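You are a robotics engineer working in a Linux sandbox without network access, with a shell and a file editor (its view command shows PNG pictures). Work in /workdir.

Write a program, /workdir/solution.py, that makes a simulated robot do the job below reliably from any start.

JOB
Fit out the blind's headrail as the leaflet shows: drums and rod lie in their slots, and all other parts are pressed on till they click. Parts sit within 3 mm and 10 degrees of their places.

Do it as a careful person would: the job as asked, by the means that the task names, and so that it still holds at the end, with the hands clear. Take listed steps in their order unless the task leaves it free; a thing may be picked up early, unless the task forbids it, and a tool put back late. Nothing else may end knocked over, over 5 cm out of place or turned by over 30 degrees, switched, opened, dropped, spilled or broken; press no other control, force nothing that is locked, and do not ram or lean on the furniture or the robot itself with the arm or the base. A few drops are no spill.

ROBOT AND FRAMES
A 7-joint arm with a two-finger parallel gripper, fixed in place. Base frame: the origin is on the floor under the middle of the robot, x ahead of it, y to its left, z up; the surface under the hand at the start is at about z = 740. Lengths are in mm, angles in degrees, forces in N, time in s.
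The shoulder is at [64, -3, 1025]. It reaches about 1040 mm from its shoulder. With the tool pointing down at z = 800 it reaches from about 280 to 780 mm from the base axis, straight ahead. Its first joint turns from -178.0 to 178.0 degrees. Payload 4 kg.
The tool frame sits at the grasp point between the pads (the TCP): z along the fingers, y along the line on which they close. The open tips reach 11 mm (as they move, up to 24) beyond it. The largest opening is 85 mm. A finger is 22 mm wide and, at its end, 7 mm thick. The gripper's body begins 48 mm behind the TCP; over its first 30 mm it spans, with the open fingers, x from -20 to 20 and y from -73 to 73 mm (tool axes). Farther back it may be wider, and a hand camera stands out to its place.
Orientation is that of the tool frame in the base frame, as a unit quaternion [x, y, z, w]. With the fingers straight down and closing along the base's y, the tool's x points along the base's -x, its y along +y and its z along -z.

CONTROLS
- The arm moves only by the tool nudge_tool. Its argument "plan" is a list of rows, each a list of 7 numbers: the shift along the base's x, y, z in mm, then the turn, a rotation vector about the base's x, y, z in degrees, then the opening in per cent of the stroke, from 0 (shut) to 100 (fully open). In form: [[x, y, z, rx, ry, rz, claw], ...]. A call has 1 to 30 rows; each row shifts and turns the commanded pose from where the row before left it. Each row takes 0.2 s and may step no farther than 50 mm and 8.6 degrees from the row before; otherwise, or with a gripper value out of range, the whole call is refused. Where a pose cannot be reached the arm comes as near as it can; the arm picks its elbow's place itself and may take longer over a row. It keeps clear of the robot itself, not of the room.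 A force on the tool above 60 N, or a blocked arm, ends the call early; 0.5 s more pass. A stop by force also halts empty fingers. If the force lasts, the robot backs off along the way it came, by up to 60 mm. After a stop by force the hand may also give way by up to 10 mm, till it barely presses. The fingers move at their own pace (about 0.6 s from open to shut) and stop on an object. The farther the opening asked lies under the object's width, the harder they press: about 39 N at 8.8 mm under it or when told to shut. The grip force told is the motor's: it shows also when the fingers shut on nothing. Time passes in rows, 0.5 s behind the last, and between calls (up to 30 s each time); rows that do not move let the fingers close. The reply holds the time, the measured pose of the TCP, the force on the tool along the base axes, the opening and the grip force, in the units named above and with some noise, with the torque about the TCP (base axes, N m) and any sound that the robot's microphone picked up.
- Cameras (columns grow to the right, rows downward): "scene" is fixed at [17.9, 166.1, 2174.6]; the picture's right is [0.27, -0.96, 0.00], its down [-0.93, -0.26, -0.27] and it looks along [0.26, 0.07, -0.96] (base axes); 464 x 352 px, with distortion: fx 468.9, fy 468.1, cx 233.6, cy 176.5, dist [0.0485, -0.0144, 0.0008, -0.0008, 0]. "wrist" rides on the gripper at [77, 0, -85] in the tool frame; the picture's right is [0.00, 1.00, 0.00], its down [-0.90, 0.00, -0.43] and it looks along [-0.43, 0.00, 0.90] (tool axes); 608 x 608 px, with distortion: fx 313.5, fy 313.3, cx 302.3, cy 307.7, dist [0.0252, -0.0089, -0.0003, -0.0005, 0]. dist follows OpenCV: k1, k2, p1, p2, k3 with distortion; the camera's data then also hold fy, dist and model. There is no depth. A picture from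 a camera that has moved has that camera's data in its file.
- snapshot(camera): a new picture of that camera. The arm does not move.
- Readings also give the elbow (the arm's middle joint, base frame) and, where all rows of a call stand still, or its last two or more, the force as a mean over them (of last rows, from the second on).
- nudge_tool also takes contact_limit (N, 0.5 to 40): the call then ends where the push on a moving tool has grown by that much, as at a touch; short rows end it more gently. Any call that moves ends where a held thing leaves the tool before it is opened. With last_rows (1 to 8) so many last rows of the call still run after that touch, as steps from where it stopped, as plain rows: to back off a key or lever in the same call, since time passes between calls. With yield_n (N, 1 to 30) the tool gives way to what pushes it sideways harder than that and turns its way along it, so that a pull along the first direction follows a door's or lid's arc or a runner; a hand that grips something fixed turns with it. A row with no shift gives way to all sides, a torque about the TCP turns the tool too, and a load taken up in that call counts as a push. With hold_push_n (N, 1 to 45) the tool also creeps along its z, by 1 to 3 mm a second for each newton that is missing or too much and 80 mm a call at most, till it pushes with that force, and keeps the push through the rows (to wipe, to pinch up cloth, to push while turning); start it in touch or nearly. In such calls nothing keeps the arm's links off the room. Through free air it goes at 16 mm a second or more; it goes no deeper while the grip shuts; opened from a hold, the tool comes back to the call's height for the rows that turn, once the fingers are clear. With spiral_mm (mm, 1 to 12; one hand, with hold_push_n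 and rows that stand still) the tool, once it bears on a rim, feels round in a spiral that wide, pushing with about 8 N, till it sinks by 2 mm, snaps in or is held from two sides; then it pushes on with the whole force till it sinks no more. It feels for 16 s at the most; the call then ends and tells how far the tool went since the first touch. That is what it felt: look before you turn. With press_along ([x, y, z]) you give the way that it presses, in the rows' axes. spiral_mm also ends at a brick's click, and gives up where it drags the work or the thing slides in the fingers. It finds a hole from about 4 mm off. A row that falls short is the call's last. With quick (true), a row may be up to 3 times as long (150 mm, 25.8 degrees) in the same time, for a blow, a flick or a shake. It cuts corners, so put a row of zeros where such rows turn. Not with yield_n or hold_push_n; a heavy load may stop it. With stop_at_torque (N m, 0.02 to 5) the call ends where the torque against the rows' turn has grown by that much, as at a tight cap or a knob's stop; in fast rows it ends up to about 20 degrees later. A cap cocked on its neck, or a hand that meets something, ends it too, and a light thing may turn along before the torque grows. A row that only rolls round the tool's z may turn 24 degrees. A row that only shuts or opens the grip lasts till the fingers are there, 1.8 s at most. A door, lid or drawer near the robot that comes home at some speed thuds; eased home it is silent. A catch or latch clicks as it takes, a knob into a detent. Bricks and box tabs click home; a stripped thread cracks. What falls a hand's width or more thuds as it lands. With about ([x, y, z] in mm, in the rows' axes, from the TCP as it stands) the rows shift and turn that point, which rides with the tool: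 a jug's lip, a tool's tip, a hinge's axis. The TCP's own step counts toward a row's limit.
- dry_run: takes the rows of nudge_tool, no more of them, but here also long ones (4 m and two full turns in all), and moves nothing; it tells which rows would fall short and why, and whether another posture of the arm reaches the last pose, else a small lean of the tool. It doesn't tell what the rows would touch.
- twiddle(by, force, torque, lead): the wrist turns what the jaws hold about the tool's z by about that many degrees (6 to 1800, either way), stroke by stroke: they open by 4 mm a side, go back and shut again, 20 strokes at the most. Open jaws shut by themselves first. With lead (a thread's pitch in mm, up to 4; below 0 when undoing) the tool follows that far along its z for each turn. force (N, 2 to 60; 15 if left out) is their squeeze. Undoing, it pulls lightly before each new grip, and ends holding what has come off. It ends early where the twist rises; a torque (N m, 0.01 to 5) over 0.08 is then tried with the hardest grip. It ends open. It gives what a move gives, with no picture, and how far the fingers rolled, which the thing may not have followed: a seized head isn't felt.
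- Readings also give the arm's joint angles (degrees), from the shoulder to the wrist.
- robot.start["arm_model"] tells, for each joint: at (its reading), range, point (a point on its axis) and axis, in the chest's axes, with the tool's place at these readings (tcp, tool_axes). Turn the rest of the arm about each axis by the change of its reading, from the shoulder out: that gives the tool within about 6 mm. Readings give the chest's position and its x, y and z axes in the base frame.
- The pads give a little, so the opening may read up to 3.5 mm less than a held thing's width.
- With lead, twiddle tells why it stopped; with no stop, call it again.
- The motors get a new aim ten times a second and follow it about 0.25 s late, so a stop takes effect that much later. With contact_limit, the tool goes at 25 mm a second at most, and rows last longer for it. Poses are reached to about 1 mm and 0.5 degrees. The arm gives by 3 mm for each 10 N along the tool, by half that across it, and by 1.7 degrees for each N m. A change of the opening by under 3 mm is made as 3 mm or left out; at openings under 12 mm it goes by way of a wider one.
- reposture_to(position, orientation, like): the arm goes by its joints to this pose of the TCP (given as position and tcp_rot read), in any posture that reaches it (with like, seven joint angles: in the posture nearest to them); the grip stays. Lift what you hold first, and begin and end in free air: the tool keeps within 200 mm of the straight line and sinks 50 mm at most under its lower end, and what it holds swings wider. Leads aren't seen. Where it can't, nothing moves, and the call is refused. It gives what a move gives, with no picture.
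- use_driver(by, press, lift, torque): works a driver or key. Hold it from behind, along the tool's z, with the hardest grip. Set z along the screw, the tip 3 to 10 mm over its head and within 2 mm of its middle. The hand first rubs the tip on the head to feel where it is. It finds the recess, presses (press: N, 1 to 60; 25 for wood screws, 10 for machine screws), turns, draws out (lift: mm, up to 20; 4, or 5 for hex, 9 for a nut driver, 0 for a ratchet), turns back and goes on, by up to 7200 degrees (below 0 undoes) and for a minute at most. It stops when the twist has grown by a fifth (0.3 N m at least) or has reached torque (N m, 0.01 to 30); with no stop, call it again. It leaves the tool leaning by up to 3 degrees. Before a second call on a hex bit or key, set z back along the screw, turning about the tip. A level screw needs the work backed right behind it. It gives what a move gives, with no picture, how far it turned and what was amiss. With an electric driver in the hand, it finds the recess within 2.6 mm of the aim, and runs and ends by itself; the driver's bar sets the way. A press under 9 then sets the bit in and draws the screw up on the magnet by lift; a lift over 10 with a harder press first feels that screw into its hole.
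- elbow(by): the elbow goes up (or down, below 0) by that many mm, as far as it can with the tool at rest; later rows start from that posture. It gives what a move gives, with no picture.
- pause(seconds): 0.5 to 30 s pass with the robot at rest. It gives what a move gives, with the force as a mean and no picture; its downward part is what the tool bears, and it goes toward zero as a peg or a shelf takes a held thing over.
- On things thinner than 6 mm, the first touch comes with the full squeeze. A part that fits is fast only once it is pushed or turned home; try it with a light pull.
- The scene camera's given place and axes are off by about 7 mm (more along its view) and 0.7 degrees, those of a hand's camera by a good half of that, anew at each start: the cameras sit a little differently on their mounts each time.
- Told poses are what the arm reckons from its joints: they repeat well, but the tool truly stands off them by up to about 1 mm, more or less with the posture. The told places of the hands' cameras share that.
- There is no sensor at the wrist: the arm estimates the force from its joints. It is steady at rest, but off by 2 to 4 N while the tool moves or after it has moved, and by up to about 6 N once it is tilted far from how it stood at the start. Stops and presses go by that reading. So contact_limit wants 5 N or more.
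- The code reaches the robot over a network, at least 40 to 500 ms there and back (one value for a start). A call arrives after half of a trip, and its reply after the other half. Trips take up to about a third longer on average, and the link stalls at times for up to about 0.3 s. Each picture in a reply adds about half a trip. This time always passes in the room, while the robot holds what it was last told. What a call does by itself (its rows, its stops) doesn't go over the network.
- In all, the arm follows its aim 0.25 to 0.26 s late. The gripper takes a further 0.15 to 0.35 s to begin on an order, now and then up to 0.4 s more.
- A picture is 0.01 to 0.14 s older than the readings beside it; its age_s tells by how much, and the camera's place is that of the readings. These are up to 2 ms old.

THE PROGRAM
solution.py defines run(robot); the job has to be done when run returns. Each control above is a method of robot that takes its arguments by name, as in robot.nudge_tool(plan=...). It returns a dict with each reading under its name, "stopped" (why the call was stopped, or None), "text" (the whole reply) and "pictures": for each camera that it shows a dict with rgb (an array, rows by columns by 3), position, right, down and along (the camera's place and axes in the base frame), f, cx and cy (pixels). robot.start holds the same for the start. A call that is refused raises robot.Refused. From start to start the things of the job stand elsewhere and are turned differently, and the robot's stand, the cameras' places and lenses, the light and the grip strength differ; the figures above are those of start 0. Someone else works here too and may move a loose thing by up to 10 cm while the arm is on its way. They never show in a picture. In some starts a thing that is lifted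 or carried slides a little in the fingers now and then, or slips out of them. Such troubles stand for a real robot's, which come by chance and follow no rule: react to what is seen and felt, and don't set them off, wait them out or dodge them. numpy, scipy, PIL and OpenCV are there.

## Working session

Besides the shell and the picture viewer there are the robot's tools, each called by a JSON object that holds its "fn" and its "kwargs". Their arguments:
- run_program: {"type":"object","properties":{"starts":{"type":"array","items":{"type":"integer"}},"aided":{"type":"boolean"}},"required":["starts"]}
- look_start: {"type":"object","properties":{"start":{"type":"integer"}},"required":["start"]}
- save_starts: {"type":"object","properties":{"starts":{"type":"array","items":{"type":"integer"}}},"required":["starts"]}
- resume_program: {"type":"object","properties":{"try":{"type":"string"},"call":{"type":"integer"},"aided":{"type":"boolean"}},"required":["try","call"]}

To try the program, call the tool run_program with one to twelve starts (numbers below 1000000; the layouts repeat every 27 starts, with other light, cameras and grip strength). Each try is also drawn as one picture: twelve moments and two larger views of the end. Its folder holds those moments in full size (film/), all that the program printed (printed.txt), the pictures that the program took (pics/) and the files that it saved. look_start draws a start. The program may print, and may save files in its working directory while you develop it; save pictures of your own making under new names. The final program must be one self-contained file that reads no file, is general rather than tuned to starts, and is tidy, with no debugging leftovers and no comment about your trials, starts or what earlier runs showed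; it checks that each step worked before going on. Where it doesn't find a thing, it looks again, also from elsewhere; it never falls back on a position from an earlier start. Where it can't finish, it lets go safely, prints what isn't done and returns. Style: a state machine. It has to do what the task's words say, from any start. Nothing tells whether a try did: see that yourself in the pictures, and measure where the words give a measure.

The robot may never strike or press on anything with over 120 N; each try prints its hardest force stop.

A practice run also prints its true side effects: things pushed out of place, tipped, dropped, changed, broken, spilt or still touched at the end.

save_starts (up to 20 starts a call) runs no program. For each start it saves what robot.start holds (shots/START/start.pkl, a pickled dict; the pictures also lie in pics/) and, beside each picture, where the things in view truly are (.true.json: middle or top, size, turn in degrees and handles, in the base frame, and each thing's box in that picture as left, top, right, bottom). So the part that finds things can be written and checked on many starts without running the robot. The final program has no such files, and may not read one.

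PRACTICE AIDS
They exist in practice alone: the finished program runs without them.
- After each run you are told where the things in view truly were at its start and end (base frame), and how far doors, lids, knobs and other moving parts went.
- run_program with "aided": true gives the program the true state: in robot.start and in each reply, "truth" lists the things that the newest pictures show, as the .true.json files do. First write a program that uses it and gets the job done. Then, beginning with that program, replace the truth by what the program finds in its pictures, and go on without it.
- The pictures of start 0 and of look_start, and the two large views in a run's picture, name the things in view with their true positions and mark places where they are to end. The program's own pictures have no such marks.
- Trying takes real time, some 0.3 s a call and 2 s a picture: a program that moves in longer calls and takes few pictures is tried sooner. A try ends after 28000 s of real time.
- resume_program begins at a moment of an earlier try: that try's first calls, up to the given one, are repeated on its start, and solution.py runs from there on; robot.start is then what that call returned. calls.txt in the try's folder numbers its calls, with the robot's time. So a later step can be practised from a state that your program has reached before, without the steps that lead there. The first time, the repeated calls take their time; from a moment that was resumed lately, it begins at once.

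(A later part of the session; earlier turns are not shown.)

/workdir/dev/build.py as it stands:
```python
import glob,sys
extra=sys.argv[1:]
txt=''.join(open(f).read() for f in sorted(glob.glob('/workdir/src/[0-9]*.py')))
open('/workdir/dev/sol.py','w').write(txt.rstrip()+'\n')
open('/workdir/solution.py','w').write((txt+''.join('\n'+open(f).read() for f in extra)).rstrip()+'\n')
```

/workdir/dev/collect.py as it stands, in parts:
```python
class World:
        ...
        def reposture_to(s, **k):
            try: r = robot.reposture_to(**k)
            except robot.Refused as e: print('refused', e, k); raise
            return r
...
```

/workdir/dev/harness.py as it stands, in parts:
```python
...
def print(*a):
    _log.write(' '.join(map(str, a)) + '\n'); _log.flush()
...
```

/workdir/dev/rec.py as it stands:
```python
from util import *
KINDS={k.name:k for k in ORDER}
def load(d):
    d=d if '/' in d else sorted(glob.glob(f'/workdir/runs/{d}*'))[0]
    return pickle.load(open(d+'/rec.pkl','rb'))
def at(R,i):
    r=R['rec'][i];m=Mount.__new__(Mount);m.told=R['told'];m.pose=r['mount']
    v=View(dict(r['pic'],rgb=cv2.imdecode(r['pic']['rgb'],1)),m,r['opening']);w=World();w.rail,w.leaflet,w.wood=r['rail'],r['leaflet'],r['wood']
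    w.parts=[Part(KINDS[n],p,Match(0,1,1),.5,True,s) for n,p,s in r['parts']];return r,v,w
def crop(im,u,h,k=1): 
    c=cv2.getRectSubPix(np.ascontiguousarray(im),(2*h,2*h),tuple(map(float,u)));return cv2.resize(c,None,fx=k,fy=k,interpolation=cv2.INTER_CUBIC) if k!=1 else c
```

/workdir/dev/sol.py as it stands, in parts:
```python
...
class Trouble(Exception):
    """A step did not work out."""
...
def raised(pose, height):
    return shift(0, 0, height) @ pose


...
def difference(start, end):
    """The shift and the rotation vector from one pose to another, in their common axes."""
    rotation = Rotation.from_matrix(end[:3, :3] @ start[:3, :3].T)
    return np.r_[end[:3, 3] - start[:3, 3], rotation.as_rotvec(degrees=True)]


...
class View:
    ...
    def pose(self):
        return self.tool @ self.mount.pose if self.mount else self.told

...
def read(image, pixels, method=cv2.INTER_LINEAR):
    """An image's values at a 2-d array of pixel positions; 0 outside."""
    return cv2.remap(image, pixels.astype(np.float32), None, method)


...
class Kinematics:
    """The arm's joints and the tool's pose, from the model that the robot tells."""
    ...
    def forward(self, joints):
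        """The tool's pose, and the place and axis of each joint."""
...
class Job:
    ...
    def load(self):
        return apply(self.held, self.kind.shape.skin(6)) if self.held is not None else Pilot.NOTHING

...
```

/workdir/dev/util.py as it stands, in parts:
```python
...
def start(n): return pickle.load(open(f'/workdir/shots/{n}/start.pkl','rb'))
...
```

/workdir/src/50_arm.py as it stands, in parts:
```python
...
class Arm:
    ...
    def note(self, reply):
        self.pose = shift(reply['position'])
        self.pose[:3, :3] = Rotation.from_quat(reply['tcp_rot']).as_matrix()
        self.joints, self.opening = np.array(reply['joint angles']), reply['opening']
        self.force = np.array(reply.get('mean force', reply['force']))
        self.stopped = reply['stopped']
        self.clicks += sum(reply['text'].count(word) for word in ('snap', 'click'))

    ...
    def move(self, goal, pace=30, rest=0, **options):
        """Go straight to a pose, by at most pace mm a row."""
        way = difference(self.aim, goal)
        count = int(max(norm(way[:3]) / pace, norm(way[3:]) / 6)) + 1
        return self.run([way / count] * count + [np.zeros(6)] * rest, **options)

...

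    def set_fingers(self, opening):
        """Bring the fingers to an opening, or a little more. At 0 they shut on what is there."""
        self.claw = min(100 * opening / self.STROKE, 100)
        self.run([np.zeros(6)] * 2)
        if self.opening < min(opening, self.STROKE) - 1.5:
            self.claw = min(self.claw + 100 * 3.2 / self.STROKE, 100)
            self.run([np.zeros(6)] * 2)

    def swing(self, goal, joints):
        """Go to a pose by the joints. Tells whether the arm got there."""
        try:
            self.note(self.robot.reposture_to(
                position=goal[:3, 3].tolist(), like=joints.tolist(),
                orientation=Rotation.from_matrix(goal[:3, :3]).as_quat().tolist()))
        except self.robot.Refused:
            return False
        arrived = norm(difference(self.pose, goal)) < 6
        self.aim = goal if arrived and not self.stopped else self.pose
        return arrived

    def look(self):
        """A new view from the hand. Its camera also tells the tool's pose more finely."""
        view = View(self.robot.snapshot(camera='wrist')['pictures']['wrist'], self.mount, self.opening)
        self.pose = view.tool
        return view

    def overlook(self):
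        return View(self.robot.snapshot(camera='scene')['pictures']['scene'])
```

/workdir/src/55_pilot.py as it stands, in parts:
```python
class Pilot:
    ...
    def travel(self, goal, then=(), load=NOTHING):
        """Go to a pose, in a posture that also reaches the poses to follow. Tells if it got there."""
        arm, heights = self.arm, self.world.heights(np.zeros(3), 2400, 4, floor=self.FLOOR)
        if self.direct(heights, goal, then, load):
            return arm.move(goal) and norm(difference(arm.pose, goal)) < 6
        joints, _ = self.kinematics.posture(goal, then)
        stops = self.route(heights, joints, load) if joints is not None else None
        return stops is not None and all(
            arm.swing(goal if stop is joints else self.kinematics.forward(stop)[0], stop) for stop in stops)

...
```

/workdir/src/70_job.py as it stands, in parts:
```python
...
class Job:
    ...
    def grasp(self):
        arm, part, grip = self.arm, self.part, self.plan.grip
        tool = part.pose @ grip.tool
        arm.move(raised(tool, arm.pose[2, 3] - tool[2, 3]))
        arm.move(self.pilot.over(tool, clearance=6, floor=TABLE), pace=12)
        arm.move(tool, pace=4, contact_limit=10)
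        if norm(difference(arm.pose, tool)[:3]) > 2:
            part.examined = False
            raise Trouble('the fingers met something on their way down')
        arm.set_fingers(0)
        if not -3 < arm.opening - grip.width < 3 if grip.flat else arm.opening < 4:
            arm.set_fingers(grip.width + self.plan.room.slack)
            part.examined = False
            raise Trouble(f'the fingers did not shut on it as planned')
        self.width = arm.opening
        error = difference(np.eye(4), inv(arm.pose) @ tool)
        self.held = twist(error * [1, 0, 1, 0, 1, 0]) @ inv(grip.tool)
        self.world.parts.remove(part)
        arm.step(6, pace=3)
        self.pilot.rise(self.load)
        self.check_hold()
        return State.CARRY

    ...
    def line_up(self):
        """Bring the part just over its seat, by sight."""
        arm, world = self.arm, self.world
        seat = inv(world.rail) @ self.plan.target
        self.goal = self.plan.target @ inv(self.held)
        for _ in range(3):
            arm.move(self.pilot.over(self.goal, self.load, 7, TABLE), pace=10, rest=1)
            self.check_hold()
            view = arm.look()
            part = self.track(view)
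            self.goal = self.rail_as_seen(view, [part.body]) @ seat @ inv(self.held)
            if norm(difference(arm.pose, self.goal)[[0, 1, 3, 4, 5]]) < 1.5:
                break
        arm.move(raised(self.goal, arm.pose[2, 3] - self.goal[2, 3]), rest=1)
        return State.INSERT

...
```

```bash
cd /workdir; cat src/20_view.py src/30_scene.py; cat dev/util.py
```

```text
# ------------------------------------------------------------------------------------ pictures

def camera_pose(picture):
    return frame(picture['position'], picture['along'], np.array(picture['right'], float))


class Mount:
    """Where the hand camera sits in the tool's frame: as told, and as calibrated."""

    def __init__(self, tool, picture):
        self.told = inv(tool) @ camera_pose(picture)
        self.pose = self.told.copy()


class View:
    """A picture freed of distortion. Views of the hand camera follow its calibration."""

    def __init__(self, picture, mount=None, opening=None):
        self.focal = np.array([picture['f'], picture.get('fy', picture['f'])])
        self.centre = np.array([picture['cx'], picture['cy']])
        lens = np.vstack([np.c_[np.diag(self.focal), self.centre], Z])
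        rgb = np.asarray(picture['rgb'], np.uint8)
        self.size = rgb.shape[1::-1]
        maps = cv2.initUndistortRectifyMap(lens, np.array(picture.get('dist', np.zeros(5)), float),
                                           None, lens, self.size, cv2.CV_32FC1)
        self.rgb = cv2.remap(rgb, *maps, cv2.INTER_CUBIC, borderMode=cv2.BORDER_REPLICATE)
        self.told, self.mount, self.opening = camera_pose(picture), mount, opening
        self.tool = self.told @ inv(mount.told) if mount else None

    @property
    def pose(self):
        return self.tool @ self.mount.pose if self.mount else self.told

    @property
    def eye(self):
        return self.pose[:3, 3]

    @property
    def hand(self):
        """The gripper as a list of bodies, that is, pairs of a shape and its pose."""
        return [(gripper_shape(round(self.opening, 1)), self.tool)] if self.mount else []

    def tone(self):
        return cv2.GaussianBlur(np.sqrt(self.rgb.astype(np.float32) / 255), (0, 0), 0.6)

    def soft(self):
        return cv2.GaussianBlur(self.tone.mean(2), (0, 0), 1.1)

    def logarithm(self):
        return np.log(cv2.GaussianBlur(self.rgb.astype(np.float32), (0, 0), 0.8) + 6)

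    def local(self, points):
        pose = self.pose
        return (points - pose[:3, 3]) @ pose[:3, :3]

    def project(self, points):
        local = self.local(points)
        return local[..., :2] / np.maximum(local[..., 2:], 5) * self.focal + self.centre

    def rays(self, pixels):
        plane = (np.asarray(pixels, float) - self.centre) / self.focal
        return np.insert(plane, 2, 1, axis=-1) @ self.pose[:3, :3].T

    def at_height(self, pixels, z):
        rays = self.rays(pixels)
        return self.eye + rays * (z - self.eye[2]) / np.minimum(rays[..., 2:], -1e-3)

    def frames(self, points, border=4):
        pixels = self.project(points)
        inside = (pixels > border) & (pixels < np.subtract(self.size, border + 1))
        return inside.all(-1) & (self.local(points)[..., 2] > 20)

    def shows(self, points, bodies=()):
        """Which points lie in the picture with none of these bodies before them."""
        shown = self.frames(points)
        for shape, pose in bodies:
            back = inv(pose)
            shown[shown] = ~shape.hides(apply(back, points[shown]), apply(back, self.eye))
        return shown

    def outline(self, piece, pose):
        """The convex outline of a piece in pixels, cut off just before the camera."""
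        local = self.local(apply(pose, piece.reshape(-1, 3)))
        ahead, behind = local[local[:, 2] >= 10], local[local[:, 2] < 10]
        if not len(ahead):
            return None
        cuts = [a + (b - a) * (a[2] - 10) / (a[2] - b[2]) for a in ahead for b in behind]
        local = np.vstack([ahead, *cuts])
        pixels = local[:, :2] / local[:, 2:] * self.focal + self.centre
        return cv2.convexHull(pixels.astype(np.float32))[:, 0]

    def cover(self, bodies, grow=0):
        """The pixels that these bodies cover."""
        mask = np.zeros(self.size[::-1], np.uint8)
        for shape, pose in bodies:
            for piece in shape.pieces:
                outline = self.outline(piece, pose)
                if outline is not None:
                    cv2.fillConvexPoly(mask, (outline * 8).round().astype(np.int32), 1, shift=3)
        return cv2.dilate(mask, np.ones((2 * grow + 1,) * 2, np.uint8)) > 0


def read(image, pixels, method=cv2.INTER_LINEAR):
    """An image's values at a 2-d array of pixel positions; 0 outside."""
    return cv2.remap(image, pixels.astype(np.float32), None, method)


# -------------------------------------------------------------------------------- edge fitting

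class Edges:
    """The edges of a body that a view shows, matched with the steps of tone in the picture."""

    def __init__(self, view, shape, pose, others=(), within=np.inf, behind_hand=True):
        points, ways = shape.edges
        world = apply(pose, points)
        keep = norm(world - view.eye, axis=1) < within
        keep[keep] = view.shows(world[keep], [(shape, pose), *others, *view.hand * behind_hand])
        self.view, self.points, self.ways = view, points[keep], ways[keep]

    def __len__(self):
        return len(self.points)

    def place(self, pose):
        """The points in the base frame and in the picture, and the edges' normals there."""
        world = apply(pose, self.points)
        pixels = self.view.project(world)
        along = self.view.project(world + self.ways @ pose[:3, :3].T) - pixels
        length = norm(along, axis=1) + 1e-9
        return world, pixels, np.c_[-along[:, 1], along[:, 0]] / length[:, None], length

    def match(self, pose, reach):
        """For each point: how far off the nearest strong step of tone lies, and its strength."""
        _, pixels, normals, _ = self.place(pose)
        steps = np.arange(-reach - 1.5, reach + 1.51, 0.5)
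        line = pixels[:, None] + normals[:, None] * steps[:, None]
        aside = normals[:, None, ::-1] * [1, -1]
        profile = sum(read(self.view.tone, line + k * aside, cv2.INTER_CUBIC) for k in (-1, 0, 1)) / 3
        rise = norm(profile[:, 3:] - profile[:, :-3], axis=2)
        steps = (steps[3:] + steps[:-3])[1:-1] / 2
        left, middle, right = rise[:, :-2], rise[:, 1:-1], rise[:, 2:]
        merit = np.minimum(middle, 0.15) * np.exp(-0.5 * (steps / (0.6 * reach)) ** 2)
        merit[(middle <= right) | (middle < left)] = 0
        best = np.arange(len(pixels)), merit.argmax(1)
        bend = np.minimum(left[best] - 2 * middle[best] + right[best], -1e-9)
        offsets = steps[best[1]] + 0.5 * np.clip(0.5 * (left[best] - right[best]) / bend, -1, 1)
        return offsets, np.where(merit[best] > 0, middle[best], 0)

    def equations(self, pose, reach):
        """The points, the pixels by which each moves across its edge per mm, offsets and weights."""
        world, pixels, normals, _ = self.place(pose)
        offsets, strength = self.match(pose, reach)
        view = self.view
        slope = np.c_[normals * view.focal, -(normals * (pixels - view.centre)).sum(1)]
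        slope = (slope / view.local(world)[:, 2:]) @ view.pose[:3, :3].T
        return world, slope, offsets, np.clip((strength - 0.012) / 0.05, 0, 1)

    def sharpness(self, pose, offsets):
        """For each of many shifts of the body: how strongly the tone steps across its edges."""
        world, _, normals, _ = self.place(pose)
        some = slice(None, None, len(world) // 400 + 1)
        pixels = self.view.project(world[some] + offsets[:, None])
        step = (read(self.view.soft, pixels + 2 * normals[some])
                - read(self.view.soft, pixels - 2 * normals[some]))
        return np.minimum(abs(step), 0.12).mean(1) * len(world)

    def support(self, pose):
        """For each point, from 0 to 1: how well the picture bears out the edge."""
        if not len(self):
            return np.zeros(0)
        offsets, strength = self.match(pose, 1.5)
        return np.clip((strength - 0.012) / 0.03, 0, 1) * np.exp(-0.5 * (offsets / 0.7) ** 2)


def jacobian(world, slope, pose):
    """Pixels of movement for a small shift and turn of a pose, in its own axes."""
    axes = pose[:3, :3]
    return np.c_[slope @ axes, np.radians(np.cross(world - pose[:3, 3], slope) @ axes)]


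def robust_step(rows, offsets, weights, reach, strayed, spread):
    """The step that explains most offsets, for unknowns expected within a spread of 0."""
    prior = (0.8 / np.asarray(spread, float)) ** 2
    step = np.zeros(rows.shape[1])
    for scale in (0.6, 0.4, 0.3, 0.25, 0.25):
        share = weights / (1 + ((offsets - rows @ step) / (scale * reach)) ** 2)
        step = np.linalg.solve(rows.T @ (rows * share[:, None]) + np.diag(prior),
                               rows.T @ (share * offsets) - prior * strayed)
    return step


def fit(views, shape, pose, spread, axes=None, others=(), reaches=(5, 3, 2, 1.5), within=np.inf):
    """Fit a body to the edges in some views. The spread tells how far it may be off in its six
    freedoms along these axes. Returns the pose and the support of its edges."""
    axes = np.eye(4) if axes is None else axes
    strayed, edges = np.zeros(6), []
    for count, reach in enumerate(reaches):
        if count % 2 == 0:
            edges = [e for e in (Edges(view, shape, pose, others, within) for view in views) if len(e)]
        if not edges:
            return pose, np.zeros(0)
        world, slope, offsets, weights = map(np.concatenate, zip(*[e.equations(pose, reach) for e in edges]))
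        pivot = frame(apply(pose, shape.centre), axes[:3, 2], axes[:3, 0])
        step = robust_step(jacobian(world, slope, pivot), offsets, weights, reach, strayed, spread)
        strayed += step
        pose = pivot @ twist(step) @ inv(pivot) @ pose
    return pose, np.concatenate([e.support(pose) for e in edges])


def seek(views, shape, poses, offsets, others=()):
    """Of some poses of a body, each under many shifts, the one whose edges are sharpest."""
    edges = [e for e in (Edges(view, shape, poses[len(poses) // 2], others) for view in views) if len(e)]
    if not edges:
        return poses[len(poses) // 2]
    scores = np.array([sum(e.sharpness(pose, offsets) for e in edges) for pose in poses])
    pose, offset = np.unravel_index(scores.argmax(), scores.shape)
    return shift(offsets[offset]) @ poses[pose]


# ------------------------------------------------------------------- finding the fixed things

def paleness(view):
    """The picture's blue, in which white stands out from wood; NaN on the gripper."""
    return np.where(view.cover(view.hand), np.nan, view.logarithm[..., 2]).astype(np.float32)


def search_bar(images, centre, cell, length, core, flank):
    """The likeliest level bar round a centre, and its score. The images are pairs of a view and
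    values that are greater by 1 on the bar than beside it. Core and flank count cells across it."""
    half = 280
    axis = np.arange(-half, half) * cell
    points = (grid(axis, axis, [0]) + centre).reshape(2 * half, 2 * half, 3)
    maps = [np.where(view.frames(points), read(image, view.project(points)), np.nan).astype(np.float32)
            for view, image in images]
    best = 0, None
    for angle in np.arange(0, 180, 0.4 * cell):
        warp = cv2.getRotationMatrix2D((half, half), angle, 1)
        contrast = np.zeros(points.shape[:2], np.float32)
        for image in maps:
            image = cv2.warpAffine(image, warp, image.shape, borderValue=np.nan)
            inside, outside = (sum(np.roll(image, k, 0) for k in rows) / len(rows) for rows in (core, (-1, 1)))
            ridge = inside - np.maximum(np.roll(outside, flank, 0), np.roll(outside, -flank, 0))
            contrast = np.fmax(contrast, np.minimum(ridge, 1))
        cells = length // cell
        score = 1.6 * cv2.blur(contrast, (cells, 1)) - 0.6 * cv2.blur(contrast, (cells + 40, 1))
        row, column = np.unravel_index(score.argmax(), score.shape)
        if score[row, column] > best[0]:
            back = cv2.invertAffineTransform(warp)
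            y, x = (back @ [column, row, 1] - half) * cell
            best = score[row, column], frame(centre + [x, y, 0], Z, np.array([back[1, 0], back[0, 0], 0]))
    return best


def search_rail(views):
    """The likeliest pose of the rail, with its front to the robot, or None."""
    score, bar = search_bar([(view, paleness(view) / 0.6) for view in views], Z * (TABLE + 35),
                            4, 2 * RAIL_END, (-4, -2, 0, 2, 4), 14)
    if score < 0.5:
        return None
    return raised(bar, -35) @ turn(Z * 180 * (bar[:3, 3] @ bar[:3, 1] < 0))


def search_leaflet(views, guess, across, along, angle, step):
    """The likeliest pose of the leaflet's pale board within these bounds of a guess."""
    foot, top = LEAFLET.pieces[0][1, :2]
    up, width = unit(top - foot), foot[0]
    rim = [(X * x, -up) for x in span(15 - width, width - 15, 25)]
    rim += [(X * x + top - foot, up) for x in span(15 - width, width - 15, 50)]
    rim += [(X * side * width + up * h, X * side) for side in (-1, 1) for h in span(15, 285, 25)]
    points, outward = map(np.array, zip(*rim))
    images = [paleness(view) for view in views]
    places = grid(span(-across, across, step), span(-along, along, step), [0]) @ guess[:3, :3].T
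    poses, scores = [guess @ turn(Z * yaw) for yaw in span(-angle, angle, 0.3 * step)], []
    for pose in poses:
        contrast = np.zeros((len(places), len(points)), np.float32)
        inner, outer = (apply(pose, points + side * outward) + places[:, None] for side in (-step, step))
        for view, image in zip(views, images):
            rise = read(image, view.project(inner)) - read(image, view.project(outer))
            rise = np.where(view.frames(inner) & view.frames(outer), np.nan_to_num(rise), 0)
            contrast += np.clip(rise / 0.5, -0.5, 1)
        scores.append(np.minimum(contrast, 1.5).mean(1))
    yaw, place = np.unravel_index(np.argmax(scores), np.shape(scores))
    return shift(places[place]) @ poses[yaw]


def pad_edges(view):
    return Edges(view, Shape(pad_pieces(view.opening)), view.tool, behind_hand=False)


def locate_pads(views):
    """Shift the hand camera to where the pads appear as they do in these views."""
    shifts = grid(*[span(-18, 18, 1.4)] * 3)
    score = sum(pad_edges(view).sharpness(view.tool, -shifts @ view.tool[:3, :3].T) for view in views)
    views[0].mount.pose = shift(shifts[score.argmax()]) @ views[0].mount.pose


def calibrate(views, rail, others=(), reaches=(5, 3, 2, 1.5, 1.5)):
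    """Fit the hand camera's mount and the rail to the rail's and the pads' edges in some views,
    each of which may be a little off by itself. Returns the rail's pose and its edges' support."""
    mount, count = views[0].mount, len(views)
    spread = np.r_[[10] * 3, [0.7] * 3, 50, 50, 0.5, 0.05, 0.05, 10, [0.3] * 3 * count]
    strayed = np.zeros(len(spread))
    for reach in reaches:
        strayed[:6] = difference(np.eye(4), inv(mount.told) @ mount.pose)
        strayed[8] = rail[2, 3] - TABLE
        strayed[9:11] = np.degrees([rail[2, 1], -rail[2, 0]])
        blocks = []
        for number, view in enumerate(views):
            for edges, pose in ((Edges(view, RAIL, rail, others), rail), (pad_edges(view), view.tool)):
                if len(edges):
                    world, slope, offsets, weights = edges.equations(pose, reach)
                    rows = np.zeros((len(world), len(spread)))
                    rows[:, :6] = -jacobian(world, slope, view.pose)
                    if pose is rail:
                        rows[:, 6:12] = jacobian(world, slope, rail)
                        rows[:, 12 + 3 * number:15 + 3 * number] = slope
                    blocks.append((rows, offsets, weights * (0.3 if pose is rail else 1 / count)))
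        step = robust_step(*map(np.concatenate, zip(*blocks)), reach, strayed, spread)
        mount.pose = mount.pose @ twist(step[:6])
        rail = rail @ twist(step[6:12])
    return rail, np.concatenate([Edges(view, RAIL, rail, others).support(rail) for view in views])

import sys,json,pickle,glob,os,time
sys.path.insert(0,'/workdir/dev')
from sol import *
import sol
np.set_printoptions(precision=2,suppress=True,linewidth=160)
def loadpic(path):
    p=json.load(open(path.replace('.png','.json')));p['rgb']=cv2.imread(path)[:,:,::-1].copy();return p
def start(n): return pickle.load(open(f'/workdir/shots/{n}/start.pkl','rb'))
def tool0(s):
    m=s['arm_model'];T=np.eye(4);a=np.array(m['tool_axes']);return frame(np.add(m['tcp'],s['chest position']),a[2],a[0])
def overlay(view,bodies,k=1,col=(0,255,0),img=None,others=(),gamma=1):
    o=img if img is not None else cv2.resize((255*(view.rgb[:,:,::-1]/255)**gamma).astype(np.uint8),None,fx=k,fy=k,interpolation=cv2.INTER_CUBIC)
    for sh,T in bodies:
        e=Edges(view,sh,T,others)
        if len(e):
            for u in (e.place(T)[1]+.5)*k-.5: cv2.circle(o,tuple(int(round(a*8)) for a in u),5 if k<2 else 8,col,-1,cv2.LINE_AA,3)
    return o
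def sheet(ims,cols,path='/workdir/tmp/a.png'):
    h=max(i.shape[0] for i in ims);w=max(i.shape[1] for i in ims)
    ims=[cv2.copyMakeBorder(i,0,h-i.shape[0],0,w-i.shape[1],0) for i in ims]
    while len(ims)%cols: ims.append(np.zeros_like(ims[0]))
    cv2.imwrite(path,np.vstack([np.hstack(ims[i:i+cols]) for i in range(0,len(ims),cols)]))
def label(im,t,at=(4,16),col=(0,255,255),s=.5):
    im=np.ascontiguousarray(im);cv2.putText(im,str(t),at,0,s,(0,0,0),3);cv2.putText(im,str(t),at,0,s,col,1);return im
SETS=sorted(glob.glob('/workdir/runs/00[78]_start*'),key=lambda d:int(d.split('start')[1]))
def dataset(d):
    D=pickle.load(open(d+'/data.pkl','rb'));m=Mount.__new__(Mount);m.told=D['told'];m.pose=D['mount']
    D['views']=[View(p,m,o) for p,t,o in D['log']];D['truth']=[t for p,t,o in D['log']];D['n']=int(d.split('start')[1]);return D
def topdown(v,T,x0,x1,y0,y1,z,k=2):
    P=grid(np.arange(y1,y0,-1/k),np.arange(x0,x1,1/k),[z])[:,[1,0,2]].reshape(len(np.arange(y1,y0,-1/k)),-1,3)
    return read(np.ascontiguousarray(v.rgb[:,:,::-1]),v.project(apply(T,P)),cv2.INTER_CUBIC)
```

```bash
cd /workdir; ls runs; tail -40 runs/011_start0/log.txt; ls runs/011_start0
```

```text
002_start1
004_start4
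005_start4
006_start4
007_start0
007_start1
008_start10
008_start13
008_start16
008_start19
008_start2
008_start20
008_start23
008_start25
008_start5
008_start7
009_start0
010_start0
011_start0
[0. 0. 0. 0. 0. 0.] 1 2 [0.2  0.2  0.   0.   0.   0.19]
[  0.   0. -15.   0.   0.   0.] 10 0 [-0.2   0.3   0.4  -0.    0.11  0.19]
[0. 0. 0. 0. 0. 0.] 1 2 [0.   0.3  0.7  0.   0.   0.19]
[0. 0. 0. 0. 0. 0.] 1 2 [-0.1   0.3   0.6  -0.    0.11  0.19]
[0. 0. 0. 0. 0. 0.] 1 2 [0.   0.3  0.6  0.   0.   0.19]
[ 0. 40. 30.  0.  0.  0.] 2 0 [ 0.   -0.2   0.7  -0.11 -0.    0.19]
[0. 0. 0. 0. 0. 0.] 1 2 [ 0.1   0.2   0.6  -0.    0.11  0.19]
[0. 0. 0. 0. 0. 0.] 1 2 [ 0.1   0.2   0.7  -0.    0.11  0.19]
[0. 0. 0. 0. 0. 0.] 1 2 [ 0.1   0.2   0.6  -0.    0.11  0.19]
[0. 0. 0. 0. 0. 0.] 1 0 [0.1  0.2  0.1  0.   0.   0.23]
[0. 0. 0. 0. 0. 0.] 1 0 [0.1  0.2  0.   0.   0.   0.23]
[0. 0. 0. 0. 0. 0.] 1 0 [0.1  0.2  0.   0.   0.   0.23]
[  0.   0. -30.   0.   0.   0.] 10 0 [ 0.2  -0.1  -0.3   0.    0.    0.23]
[0. 0. 0. 0. 0. 0.] 1 2 [ 0.2  -0.1  -0.1   0.    0.    0.23]
[0. 0. 0. 0. 0. 0.] 1 2 [ 0.1  -0.1  -0.2   0.    0.    0.23]
[0. 0. 0. 0. 0. 0.] 1 2 [ 0.1  -0.1  -0.1   0.    0.    0.23]
[1. 0. 0. 0. 0. 0.] 1 0 [ 0.1   0.2  -0.4   0.    0.    0.23]
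[0. 0. 0. 0. 0. 0.] 1 2 [ 0.1   0.1  -0.3   0.    0.    0.23]
[0. 0. 0. 0. 0. 0.] 1 2 [ 0.1   0.1  -0.3   0.    0.    0.23]
[0. 0. 0. 0. 0. 0.] 1 2 [ 0.1   0.1  -0.3   0.    0.    0.23]
[0. 1. 0. 0. 0. 0.] 1 0 [-0.3   0.1  -0.1   0.    0.    0.23]
[0. 0. 0. 0. 0. 0.] 1 2 [-0.4   0.   -0.1   0.    0.    0.23]
[0. 0. 0. 0. 0. 0.] 1 2 [-0.4   0.   -0.1   0.    0.    0.23]
[0. 0. 0. 0. 0. 0.] 1 2 [-0.4   0.   -0.1   0.    0.    0.23]
[-1. -1.  0.  0.  0.  0.] 1 0 [ 0.1  -0.2  -0.4   0.    0.    0.23]
[0. 0. 0. 0. 0. 0.] 1 2 [ 0.1  -0.1  -0.4   0.    0.    0.23]
[0. 0. 0. 0. 0. 0.] 1 2 [ 0.1  -0.1  -0.4   0.    0.    0.23]
[0. 0. 0. 0. 0. 0.] 1 2 [ 0.1  -0.1  -0.4   0.    0.    0.23]
[0.  0.  0.  0.  0.  0.5] 1 0 [ 0.1  -0.1  -0.4   0.    0.   -0.27]
[0. 0. 0. 0. 0. 0.] 1 2 [ 0.1  -0.1  -0.4   0.    0.   -0.27]
[0. 0. 0. 0. 0. 0.] 1 2 [ 0.1  -0.1  -0.4   0.    0.   -0.27]
[0. 0. 0. 0. 0. 0.] 1 2 [ 0.1  -0.1  -0.4   0.    0.   -0.27]
[  0.   0. -15.   0.   0.   0.] 10 0 [-0.1  -0.1  -0.2   0.    0.   -0.27]
[0. 0. 0. 0. 0. 0.] 1 2 [-0.1  -0.1   0.1   0.    0.   -0.27]
[0. 0. 0. 0. 0. 0.] 1 2 [-0.1  -0.1   0.    0.    0.   -0.27]
[0. 0. 0. 0. 0. 0.] 1 2 [-0.1  -0.1   0.    0.    0.   -0.27]
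[ 0. 40. 30.  0.  0.  0.] 2 0 [ 0.4   0.2   0.8  -0.11 -0.12 -0.27]
[0. 0. 0. 0. 0. 0.] 1 2 [ 0.1   0.3  -0.3   0.    0.   -0.27]
[0. 0. 0. 0. 0. 0.] 1 2 [ 0.2   0.2  -0.1   0.    0.   -0.27]
[0. 0. 0. 0. 0. 0.] 1 2 [ 0.2   0.2  -0.2   0.    0.   -0.27]
calls.txt
film
film.png
log.txt
pics
printed.txt
solution.py
```

```bash
cd /workdir; tail -32 runs/010_start0/log.txt; tail -5 runs/010_start0/calls.txt | cut -c1-400; cat runs/010_start0/printed.txt | tail -5; cat dev/t18.py; python3 -c "
import pickle
s=pickle.load(open('shots/0/start.pkl','rb'));print(s['arm_model'])"
```

```text
    94 [0.0 0.0 0.0 0.0 0.0 0.0] c47 -> [586.8 184.4 791.2] F[2.3 -1.2 -0.6] o40.0 
    95 [0.0 0.0 10.0 0.0 0.0 0.0] c47 -> [586.7 184.7 801.7] F[0.7 -0.5 -2.4] o40.0 
    96 [0.0 0.0 37.3 0.0 0.0 0.0] c47 -> [586.9 184.5 838.6] F[-0.5 -0.1 -0.6] o40.0 
VERIFY t=205 drum cradle (155, 0, 18)
    pic 20
  rail [0.5 -0.1 0.2 -0.0 -0.0 0.0]
   verify drum cradle [-0.   0.3  1.7 -0.6 -0.1  0. ] Match(merit=np.float64(495.0841578432825), edges=np.float64(0.7932794294990588), colour=np.float64(0.9424850901506975)) 1
CHOOSE t=205 drum cradle (155, 0, 18)
EXAMINE t=205 tilt gear (-222, 0, 18)
    98 repo -> [149.0 610.8 851.1] F[1.7 -0.1 -1.5] o40.0 
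    pic 21
CHOOSE t=209 tilt gear (-222, 0, 18)
APPROACH t=209 tilt gear (-222, 0, 18)
    100 [0.0 0.0 0.0 0.0 0.0 0.0] c76 -> [149.5 610.6 851.0] F[1.6 -0.5 -1.5] o65.2 
    101 repo -> [160.6 663.4 832.3] F[0.5 0.0 1.9] o65.2 
    pic 22
  plan table axis [0.0 1.0 0.0] lean 25>65 tip [-9.0 0.0 16.0] w48.8 slack 16 flat edges 0.76
  cpu 6
GRASP t=219 tilt gear (-222, 0, 18)
    103 [-0.7 0.2 0.0 -0.1 -0.6 -0.1] c76 -> [158.9 663.7 833.3] F[0.5 -0.2 -0.9] o65.2 
    104 [0.8 0.0 -38.2 0.1 0.4 -0.2] c76 -> [159.4 663.3 794.7] F[1.2 -0.4 0.7] o65.2 
    105 [0.3 0.4 -29.9 0.2 0.3 0.4] c76 -> [159.7 664.3 765.0] F[2.0 0.6 0.9] o65.2 
    106 [0.0 0.0 0.0 0.0 0.0 0.0] c0 -> [159.8 664.2 764.8] F[2.0 0.6 0.9] o49.3 
    107 [0.0 0.0 6.0 0.0 0.0 0.0] c0 -> [160.0 664.7 771.5] F[1.0 -1.8 -0.5] o49.3 
    108 [0.0 0.0 67.3 0.0 0.0 0.0] c0 -> [159.6 664.9 838.5] F[-0.2 0.7 -0.7] o49.3 
CARRY t=232 tilt gear (-222, 0, 18)
    109 repo -> [144.5 647.9 1040.7] F[0.8 -0.3 -1.7] o49.3 
    REFUSED reposture_to it found no way there; nothing moved
tilt gear: the hand cannot get to where it is to go
RECOVER t=234 tilt gear (-222, 0, 18)
GIVE_UP t=234 tilt gear (-222, 0, 18)
Not done: tilt gear, cord lock, ladder drum, ladder drum, ladder drum, tilt rod, drum clip, drum clip, drum clip, end brace, end brace, valance hook, valance hook, valance hook
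105 227.2 s nudge_tool
106 229.1 s nudge_tool
107 230.3 s nudge_tool
108 232.1 s nudge_tool
109 233.7 s reposture_to
left 14 troubles 1 cpu 60
from rec import *
R=load('010');r,v,w=at(R,22);K=Kinematics(R['start']);w.footings=[p.middle for p in w.parts]
part=w.loose(GEAR)[0];plan=next(Planner(w,K).plans(part,GEAR.seats[0]))
a,b=part.pose@plan.grip.tool,plan.target@plan.grip.tool
ja,jb=K.posture(raised(a,75),[a])[0],K.posture(raised(b,75),[b])[0];print(ja,jb,b[:3,3],b[:3,2]);print(K.limits.T)
for t in np.linspace(0,1,9): T,P,_=K.forward(ja+t*(jb-ja));print(T[:3,3],T[:3,2],P[5])
{'at': [53.43, 13.71, -0.74, 92.9, 0.16, 73.38, 125.84], 'range': [[-175.0, 175.0], [-126.0, 126.0], [-175.0, 175.0], [2.0, 145.0], [-175.0, 175.0], [-117.0, 117.0], [-175.0, 175.0]], 'point': [[60.0, 0.0, -128.4], [64.3, -3.2, 0.0], [99.1, 33.0, 204.4], [123.7, 76.8, 408.8], [235.3, 242.5, 349.2], [294.6, 325.0, 319.0], [294.4, 325.1, 151.5]], 'axis': [[0.0, 0.0, 1.0], [-0.8031, 0.5959, 0.0], [-0.1412, -0.1903, -0.9715], [-0.8105, 0.5857, 0.0031], [-0.5606, -0.7772, 0.2858], [-0.811, 0.5851, 0.0004], [0.0003, -0.0004, 1.0]], 'slides': [False, False, False, False, False, False, False], 'tcp': [294.4, 325.2, 9.5], 'tool_axes': [[-1.0, -0.0005, 0.0003], [-0.0005, 1.0, 0.0004], [-0.0003, 0.0004, -1.0]]}
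```

View /workdir/runs/010_start0/film.png

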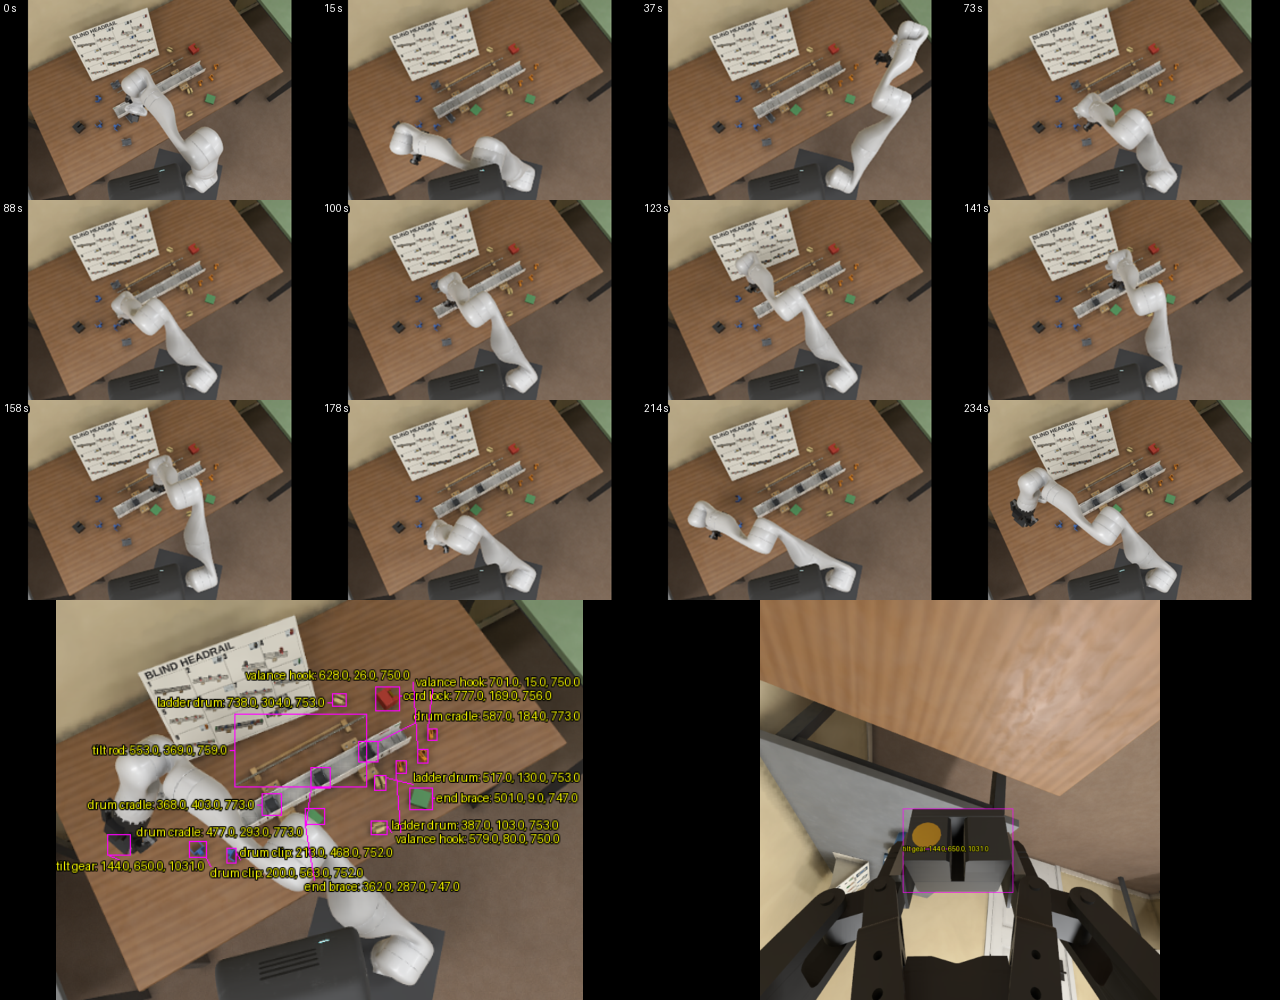

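```bash
cd /workdir; cat > dev/lab2.py <<'EOF'

def run(robot):
    np.set_printoptions(precision=0, suppress=True, linewidth=200)
    print([k for k in robot.start])
    import pickle
    s = robot.start
    MODEL = {'at': [53.43, 13.71, -0.74, 92.9, 0.16, 73.38, 125.84], 'range': [[-175.0, 175.0], [-126.0, 126.0], [-175.0, 175.0], [2.0, 145.0], [-175.0, 175.0], [-117.0, 117.0], [-175.0, 175.0]], 'point': [[60.0, 0.0, -128.4], [64.3, -3.2, 0.0], [99.1, 33.0, 204.4], [123.7, 76.8, 408.8], [235.3, 242.5, 349.2], [294.6, 325.0, 319.0], [294.4, 325.1, 151.5]], 'axis': [[0.0, 0.0, 1.0], [-0.8031, 0.5959, 0.0], [-0.1412, -0.1903, -0.9715], [-0.8105, 0.5857, 0.0031], [-0.5606, -0.7772, 0.2858], [-0.811, 0.5851, 0.0004], [0.0003, -0.0004, 1.0]], 'slides': [False, False, False, False, False, False, False], 'tcp': [294.4, 325.2, 9.5], 'tool_axes': [[-1.0, -0.0005, 0.0003], [-0.0005, 1.0, 0.0004], [-0.0003, 0.0004, -1.0]]}
    K = Kinematics(dict(s, arm_model=s.get('arm_model', MODEL)))
    j = np.array(s['joint angles']); print('at', j)
    def go(q):
        T = K.forward(np.array(q, float))[0]
        try:
            r = robot.reposture_to(position=T[:3, 3].tolist(), orientation=Rotation.from_matrix(T[:3, :3]).as_quat().tolist(), like=[float(x) for x in q])
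            print('ok ', np.array(q), T[:3, 3], '->', np.array(r['joint angles']), r['t']); return np.array(r['joint angles'])
        except robot.Refused as e:
            print('REF', np.array(q), T[:3, 3], e)
    end = np.array([72, 52 - 18, 0, 132, -90, -65 + 9, -5.])
    go(end)
    for t in np.linspace(0, 1, 7)[1:]: go(j + t * (end - j))
    go([72, 44, 0, 132, -90, -65, -5.])
    go([72, 34, 0, 132, 90, 56, 175.])
    go([60, 20, 0, 100, 0, 60, 0.])
    go([60, 20, 0, 100, 0, 60, 170.])
    go([60, 20, 0, 100, 0, 60, -170.])
    go([60, 30, 0, 130, 0, -60, 0.])
    go([60, 20, 0, 100, 0, 60, 0.])
    go([60, 30, 0, 130, 170, 60, 170.])
    go([60, 30, 0, 130, -170, 60, -170.])
    go([60, 20, 0, 100, 0, 60, 0.])
EOF
python3 dev/build.py dev/lab2.py
```

```text
(no output)
```

{"fn": "resume_program", "kwargs": {"try": "010_start0", "call": 109}}

```text
start 0: the program ran to its end; ended at 292 s after 17 calls; force stops 0; side effects: blind tilter is still touched; picture: runs/012_start0/film.png
truly, at the start (base frame, mm): ladder drum middle [387.0, 103.0, 753.0], turned -54.0 degrees; ladder drum middle [517.0, 130.0, 753.0], turned -147.0 degrees; ladder drum middle [738.0, 304.0, 753.0], turned 81.0 degrees; tilt rod middle [553.0, 369.0, 759.0], turned -45.0 degrees; drum cradle middle [280.0, 409.0, 755.0], turned -34.0 degrees; drum cradle middle [147.0, 392.0, 755.0], turned -155.0 degrees; drum cradle middle [444.0, 547.0, 755.0], turned -136.0 degrees; tilt gear middle [159.0, 664.0, 755.0], turned 150.0 degrees; cord lock middle [777.0, 169.0, 756.0], turned 140.0 degrees; drum clip middle [200.0, 563.0, 752.0], turned -122.0 degrees; drum clip middle [213.0, 468.0, 752.0], turned 74.0 degrees; drum clip middle [340.0, 616.0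, 752.0], turned -71.0 degrees; end brace middle [501.0, 9.0, 747.0], turned -5.0 degrees; end brace middle [362.0, 287.0, 747.0], turned 64.0 degrees; valance hook middle [579.0, 80.0, 750.0], turned 173.0 degrees; valance hook middle [701.0, 15.0, 750.0], turned 161.0 degrees
truly, at the end (base frame, mm): ladder drum middle [387.0, 103.0, 753.0], turned -54.0 degrees; ladder drum middle [517.0, 130.0, 753.0], turned -147.0 degrees; ladder drum middle [738.0, 304.0, 753.0], turned 81.0 degrees; tilt rod middle [553.0, 369.0, 759.0], turned -45.0 degrees; drum cradle middle [368.0, 403.0, 773.0], turned -45.0 degrees; drum cradle middle [587.0, 184.0, 773.0], turned 135.0 degrees; drum cradle middle [477.0, 293.0, 773.0], turned 135.0 degrees; tilt gear middle [269.0, 363.0, 944.0], turned -121.0 degrees; cord lock middle [777.0, 169.0, 756.0], turned 140.0 degrees; drum clip middle [200.0, 563.0, 752.0], turned -122.0 degrees; drum clip middle [213.0, 468.0, 752.0], turned 74.0 degrees; drum clip middle [340.0, 616.0, 752.0], turned -71.0 degrees; end brace middle [501.0, 9.0, 747.0], turned -5.0 degrees; end brace middle [362.0, 287.0, 747.0], turned 64.0 degrees; valance hook middle [579.0, 80.0, 750.0], turned 173.0 degrees; valance hook middle [701.0, 15.0, 750.0], turned 161.0 degrees
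['stopped', 'text', 't', 'position', 'tcp_rot', 'force', 'ft_torque', 'opening', 'gripper_force', 'joint angles', 'elbow', 'chest position', 'chest axes', 'pictures', 'arm_model']
at [ 69.  39.  -2.  58. -27.  72. -88.]
REF [ 72.  34.   0. 132. -90. -56.  -5.] [412. 257. 901.] it found no way there; nothing moved
ok  [ 70.  38.  -2.  70. -37.  50. -74.] [ 144.  694. 1012.] -> [ 69.  38.  -3.  71. -37.  50. -74.] 235.7
ok  [ 70.  38.  -1.  83. -48.  29. -60.] [180. 709. 978.] -> [ 71.  38.  -1.  82. -47.  30. -61.] 237.5
ok  [ 71.  37.  -1.  95. -58.   8. -46.] [246. 676. 933.] -> [ 70.  37.  -1.  95. -61.   8. -43.] 239.6
ok  [ 71.  36.  -1. 107. -69. -13. -33.] [322. 583. 889.] -> [ 71.  36.  -1. 108. -68. -14. -34.] 241.4
ok  [ 72.  35.  -0. 120. -79. -35. -19.] [383. 435. 870.] -> [ 72.  35.  -0. 120. -79. -35. -19.] 243.3
ok  [ 72.  34.   0. 132. -90. -56.  -5.] [412. 257. 901.] -> [ 72.  34.   0. 132. -90. -56.  -5.] 245.1
ok  [ 72.  44.   0. 132. -90. -65.  -5.] [426. 221. 883.] -> [ 73.  44.   1. 132. -90. -64.  -5.] 246.3
REF [ 72.  34.   0. 132.  90.  56. 175.] [412. 257. 900.] it found no way there; nothing moved
ok  [ 60.  20.   0. 100.   0.  60.   0.] [267. 361. 953.] -> [ 60.  20.   1. 100.  -0.  60.   0.] 254.2
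ok  [ 60.  20.   0. 100.   0.  60. 170.] [267. 361. 953.] -> [ 56.  20.  -5. 100.   2.  60. 168.] 263.4
ok  [  60.   20.    0.  100.    0.   60. -170.] [267. 361. 953.] -> [  61.   20.    2.  100.   -1.   60. -170.] 281.1
REF [ 60.  30.   0. 130.   0. -60.   0.] [ 370.  540. 1040.] it found no way there; nothing moved
ok  [ 60.  20.   0. 100.   0.  60.   0.] [267. 361. 953.] -> [ 60.  20.  -1. 100.   0.  60.  -1.] 290.5
REF [ 60.  30.   0. 130. 170.  60. 170.] [ 409.  513. 1039.] it found no way there; nothing moved
REF [  60.   30.    0.  130. -170.   60. -170.] [ 329.  560. 1039.] it found no way there; nothing moved
ok  [ 60.  20.   0. 100.   0.  60.   0.] [267. 361. 953.] -> [ 60.  20.  -1. 100.   0.  60.  -1.] 291.5
```

```bash
cd /workdir; python3 - <<'EOF'
import re
p='src/50_arm.py';s=open(p).read()
old=s[s.index("    def swing(self, goal, joints):"):s.index("    def look(self):")]
new='''    def swing(self, joints, goal=None, halvings=3):
        """Go to a posture by the joints, in two halves if the whole way is refused. Tells whether
        the arm got there."""
        goal = self.kinematics.forward(joints)[0] if goal is None else goal
        try:
            self.note(self.robot.reposture_to(
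                position=goal[:3, 3].tolist(), like=joints.tolist(),
                orientation=Rotation.from_matrix(goal[:3, :3]).as_quat().tolist()))
        except self.robot.Refused:
            return (halvings > 0 and self.swing((self.joints + joints) / 2, None, halvings - 1)
                    and self.swing(joints, goal, halvings - 1))
        arrived = norm(difference(self.pose, goal)) < 6
        self.aim = goal if arrived and not self.stopped else self.pose
        return arrived

'''
s=s.replace(old,new)
s=s[:s.index("\n    def overlook(self):")]
open(p,'w').write(s)
p='src/55_pilot.py';s=open(p).read()
s=s.replace('''        return stops is not None and all(
            arm.swing(goal if stop is joints else self.kinematics.forward(stop)[0], stop) for stop in stops)''','''        return stops is not None and all(map(arm.swing, stops[:-1])) and arm.swing(joints, goal)''')
open(p,'w').write(s)
p='src/70_job.py';s=open(p).read()
s=s.replace("arm.move(raised(tool, arm.pose[2, 3] - tool[2, 3]))","arm.align(tool)")
s=s.replace("arm.move(raised(self.goal, arm.pose[2, 3] - self.goal[2, 3]), rest=1)","arm.align(self.goal)")
s=s.replace("raise Trouble(f'the fingers did","raise Trouble('the fingers did")
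open(p,'w').write(s)
p='src/50_arm.py';s=open(p).read()
s=s.replace('''    def set_fingers(self''','''    def align(self, goal):
        """Go straight over a pose, at the present height."""
        return self.move(raised(goal, self.aim[2, 3] - goal[2, 3]), rest=1)

    def set_fingers(self''')
open(p,'w').write(s)
EOF
python3 dev/build.py dev/harness.py
```

```text
(no output)
```

{"fn": "run_program", "kwargs": {"starts": [0], "aided": true}}

```text
start 0: the program ran to its end; ended at 96 s after 34 calls; force stops 0; side effects: blind cradle is still touched; picture: runs/013_start0/film.png
truly, at the start (base frame, mm): ladder drum middle [387.0, 103.0, 753.0], turned -54.0 degrees; ladder drum middle [517.0, 130.0, 753.0], turned -147.0 degrees; ladder drum middle [738.0, 304.0, 753.0], turned 81.0 degrees; tilt rod middle [553.0, 369.0, 759.0], turned -45.0 degrees; drum cradle middle [280.0, 409.0, 755.0], turned -34.0 degrees; drum cradle middle [147.0, 392.0, 755.0], turned -155.0 degrees; drum cradle middle [444.0, 547.0, 755.0], turned -136.0 degrees; tilt gear middle [159.0, 664.0, 755.0], turned 150.0 degrees; cord lock middle [777.0, 169.0, 756.0], turned 140.0 degrees; drum clip middle [200.0, 563.0, 752.0], turned -122.0 degrees; drum clip middle [213.0, 468.0, 752.0], turned 74.0 degrees; drum clip middle [340.0, 616.0, 752.0], turned -71.0 degrees; end brace middle [501.0, 9.0, 747.0], turned -5.0 degrees; end brace middle [362.0, 287.0, 747.0], turned 64.0 degrees; valance hook middle [579.0, 80.0, 750.0], turned 173.0 degrees; valance hook middle [701.0, 15.0, 750.0], turned 161.0 degrees
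truly, at the end (base frame, mm): ladder drum middle [387.0, 103.0, 753.0], turned -54.0 degrees; ladder drum middle [517.0, 130.0, 753.0], turned -147.0 degrees; ladder drum middle [738.0, 304.0, 753.0], turned 81.0 degrees; tilt rod middle [553.0, 369.0, 759.0], turned -45.0 degrees; drum cradle middle [365.0, 402.0, 796.0], turned -45.0 degrees; drum cradle middle [147.0, 392.0, 755.0], turned -155.0 degrees; drum cradle middle [444.0, 547.0, 755.0], turned -136.0 degrees; tilt gear middle [159.0, 664.0, 755.0], turned 150.0 degrees; cord lock middle [777.0, 169.0, 756.0], turned 140.0 degrees; drum clip middle [200.0, 563.0, 752.0], turned -122.0 degrees; drum clip middle [213.0, 468.0, 752.0], turned 74.0 degrees; drum clip middle [340.0, 616.0, 752.0], turned -71.0 degrees; end brace middle [501.0, 9.0, 747.0], turned -5.0 degrees; end brace middle [362.0, 287.0, 747.0], turned 64.0 degrees; valance hook middle [579.0, 80.0, 750.0], turned 173.0 degrees; valance hook middle [701.0, 15.0, 750.0], turned 161.0 degrees
left 17 troubles 1 cpu 35
```

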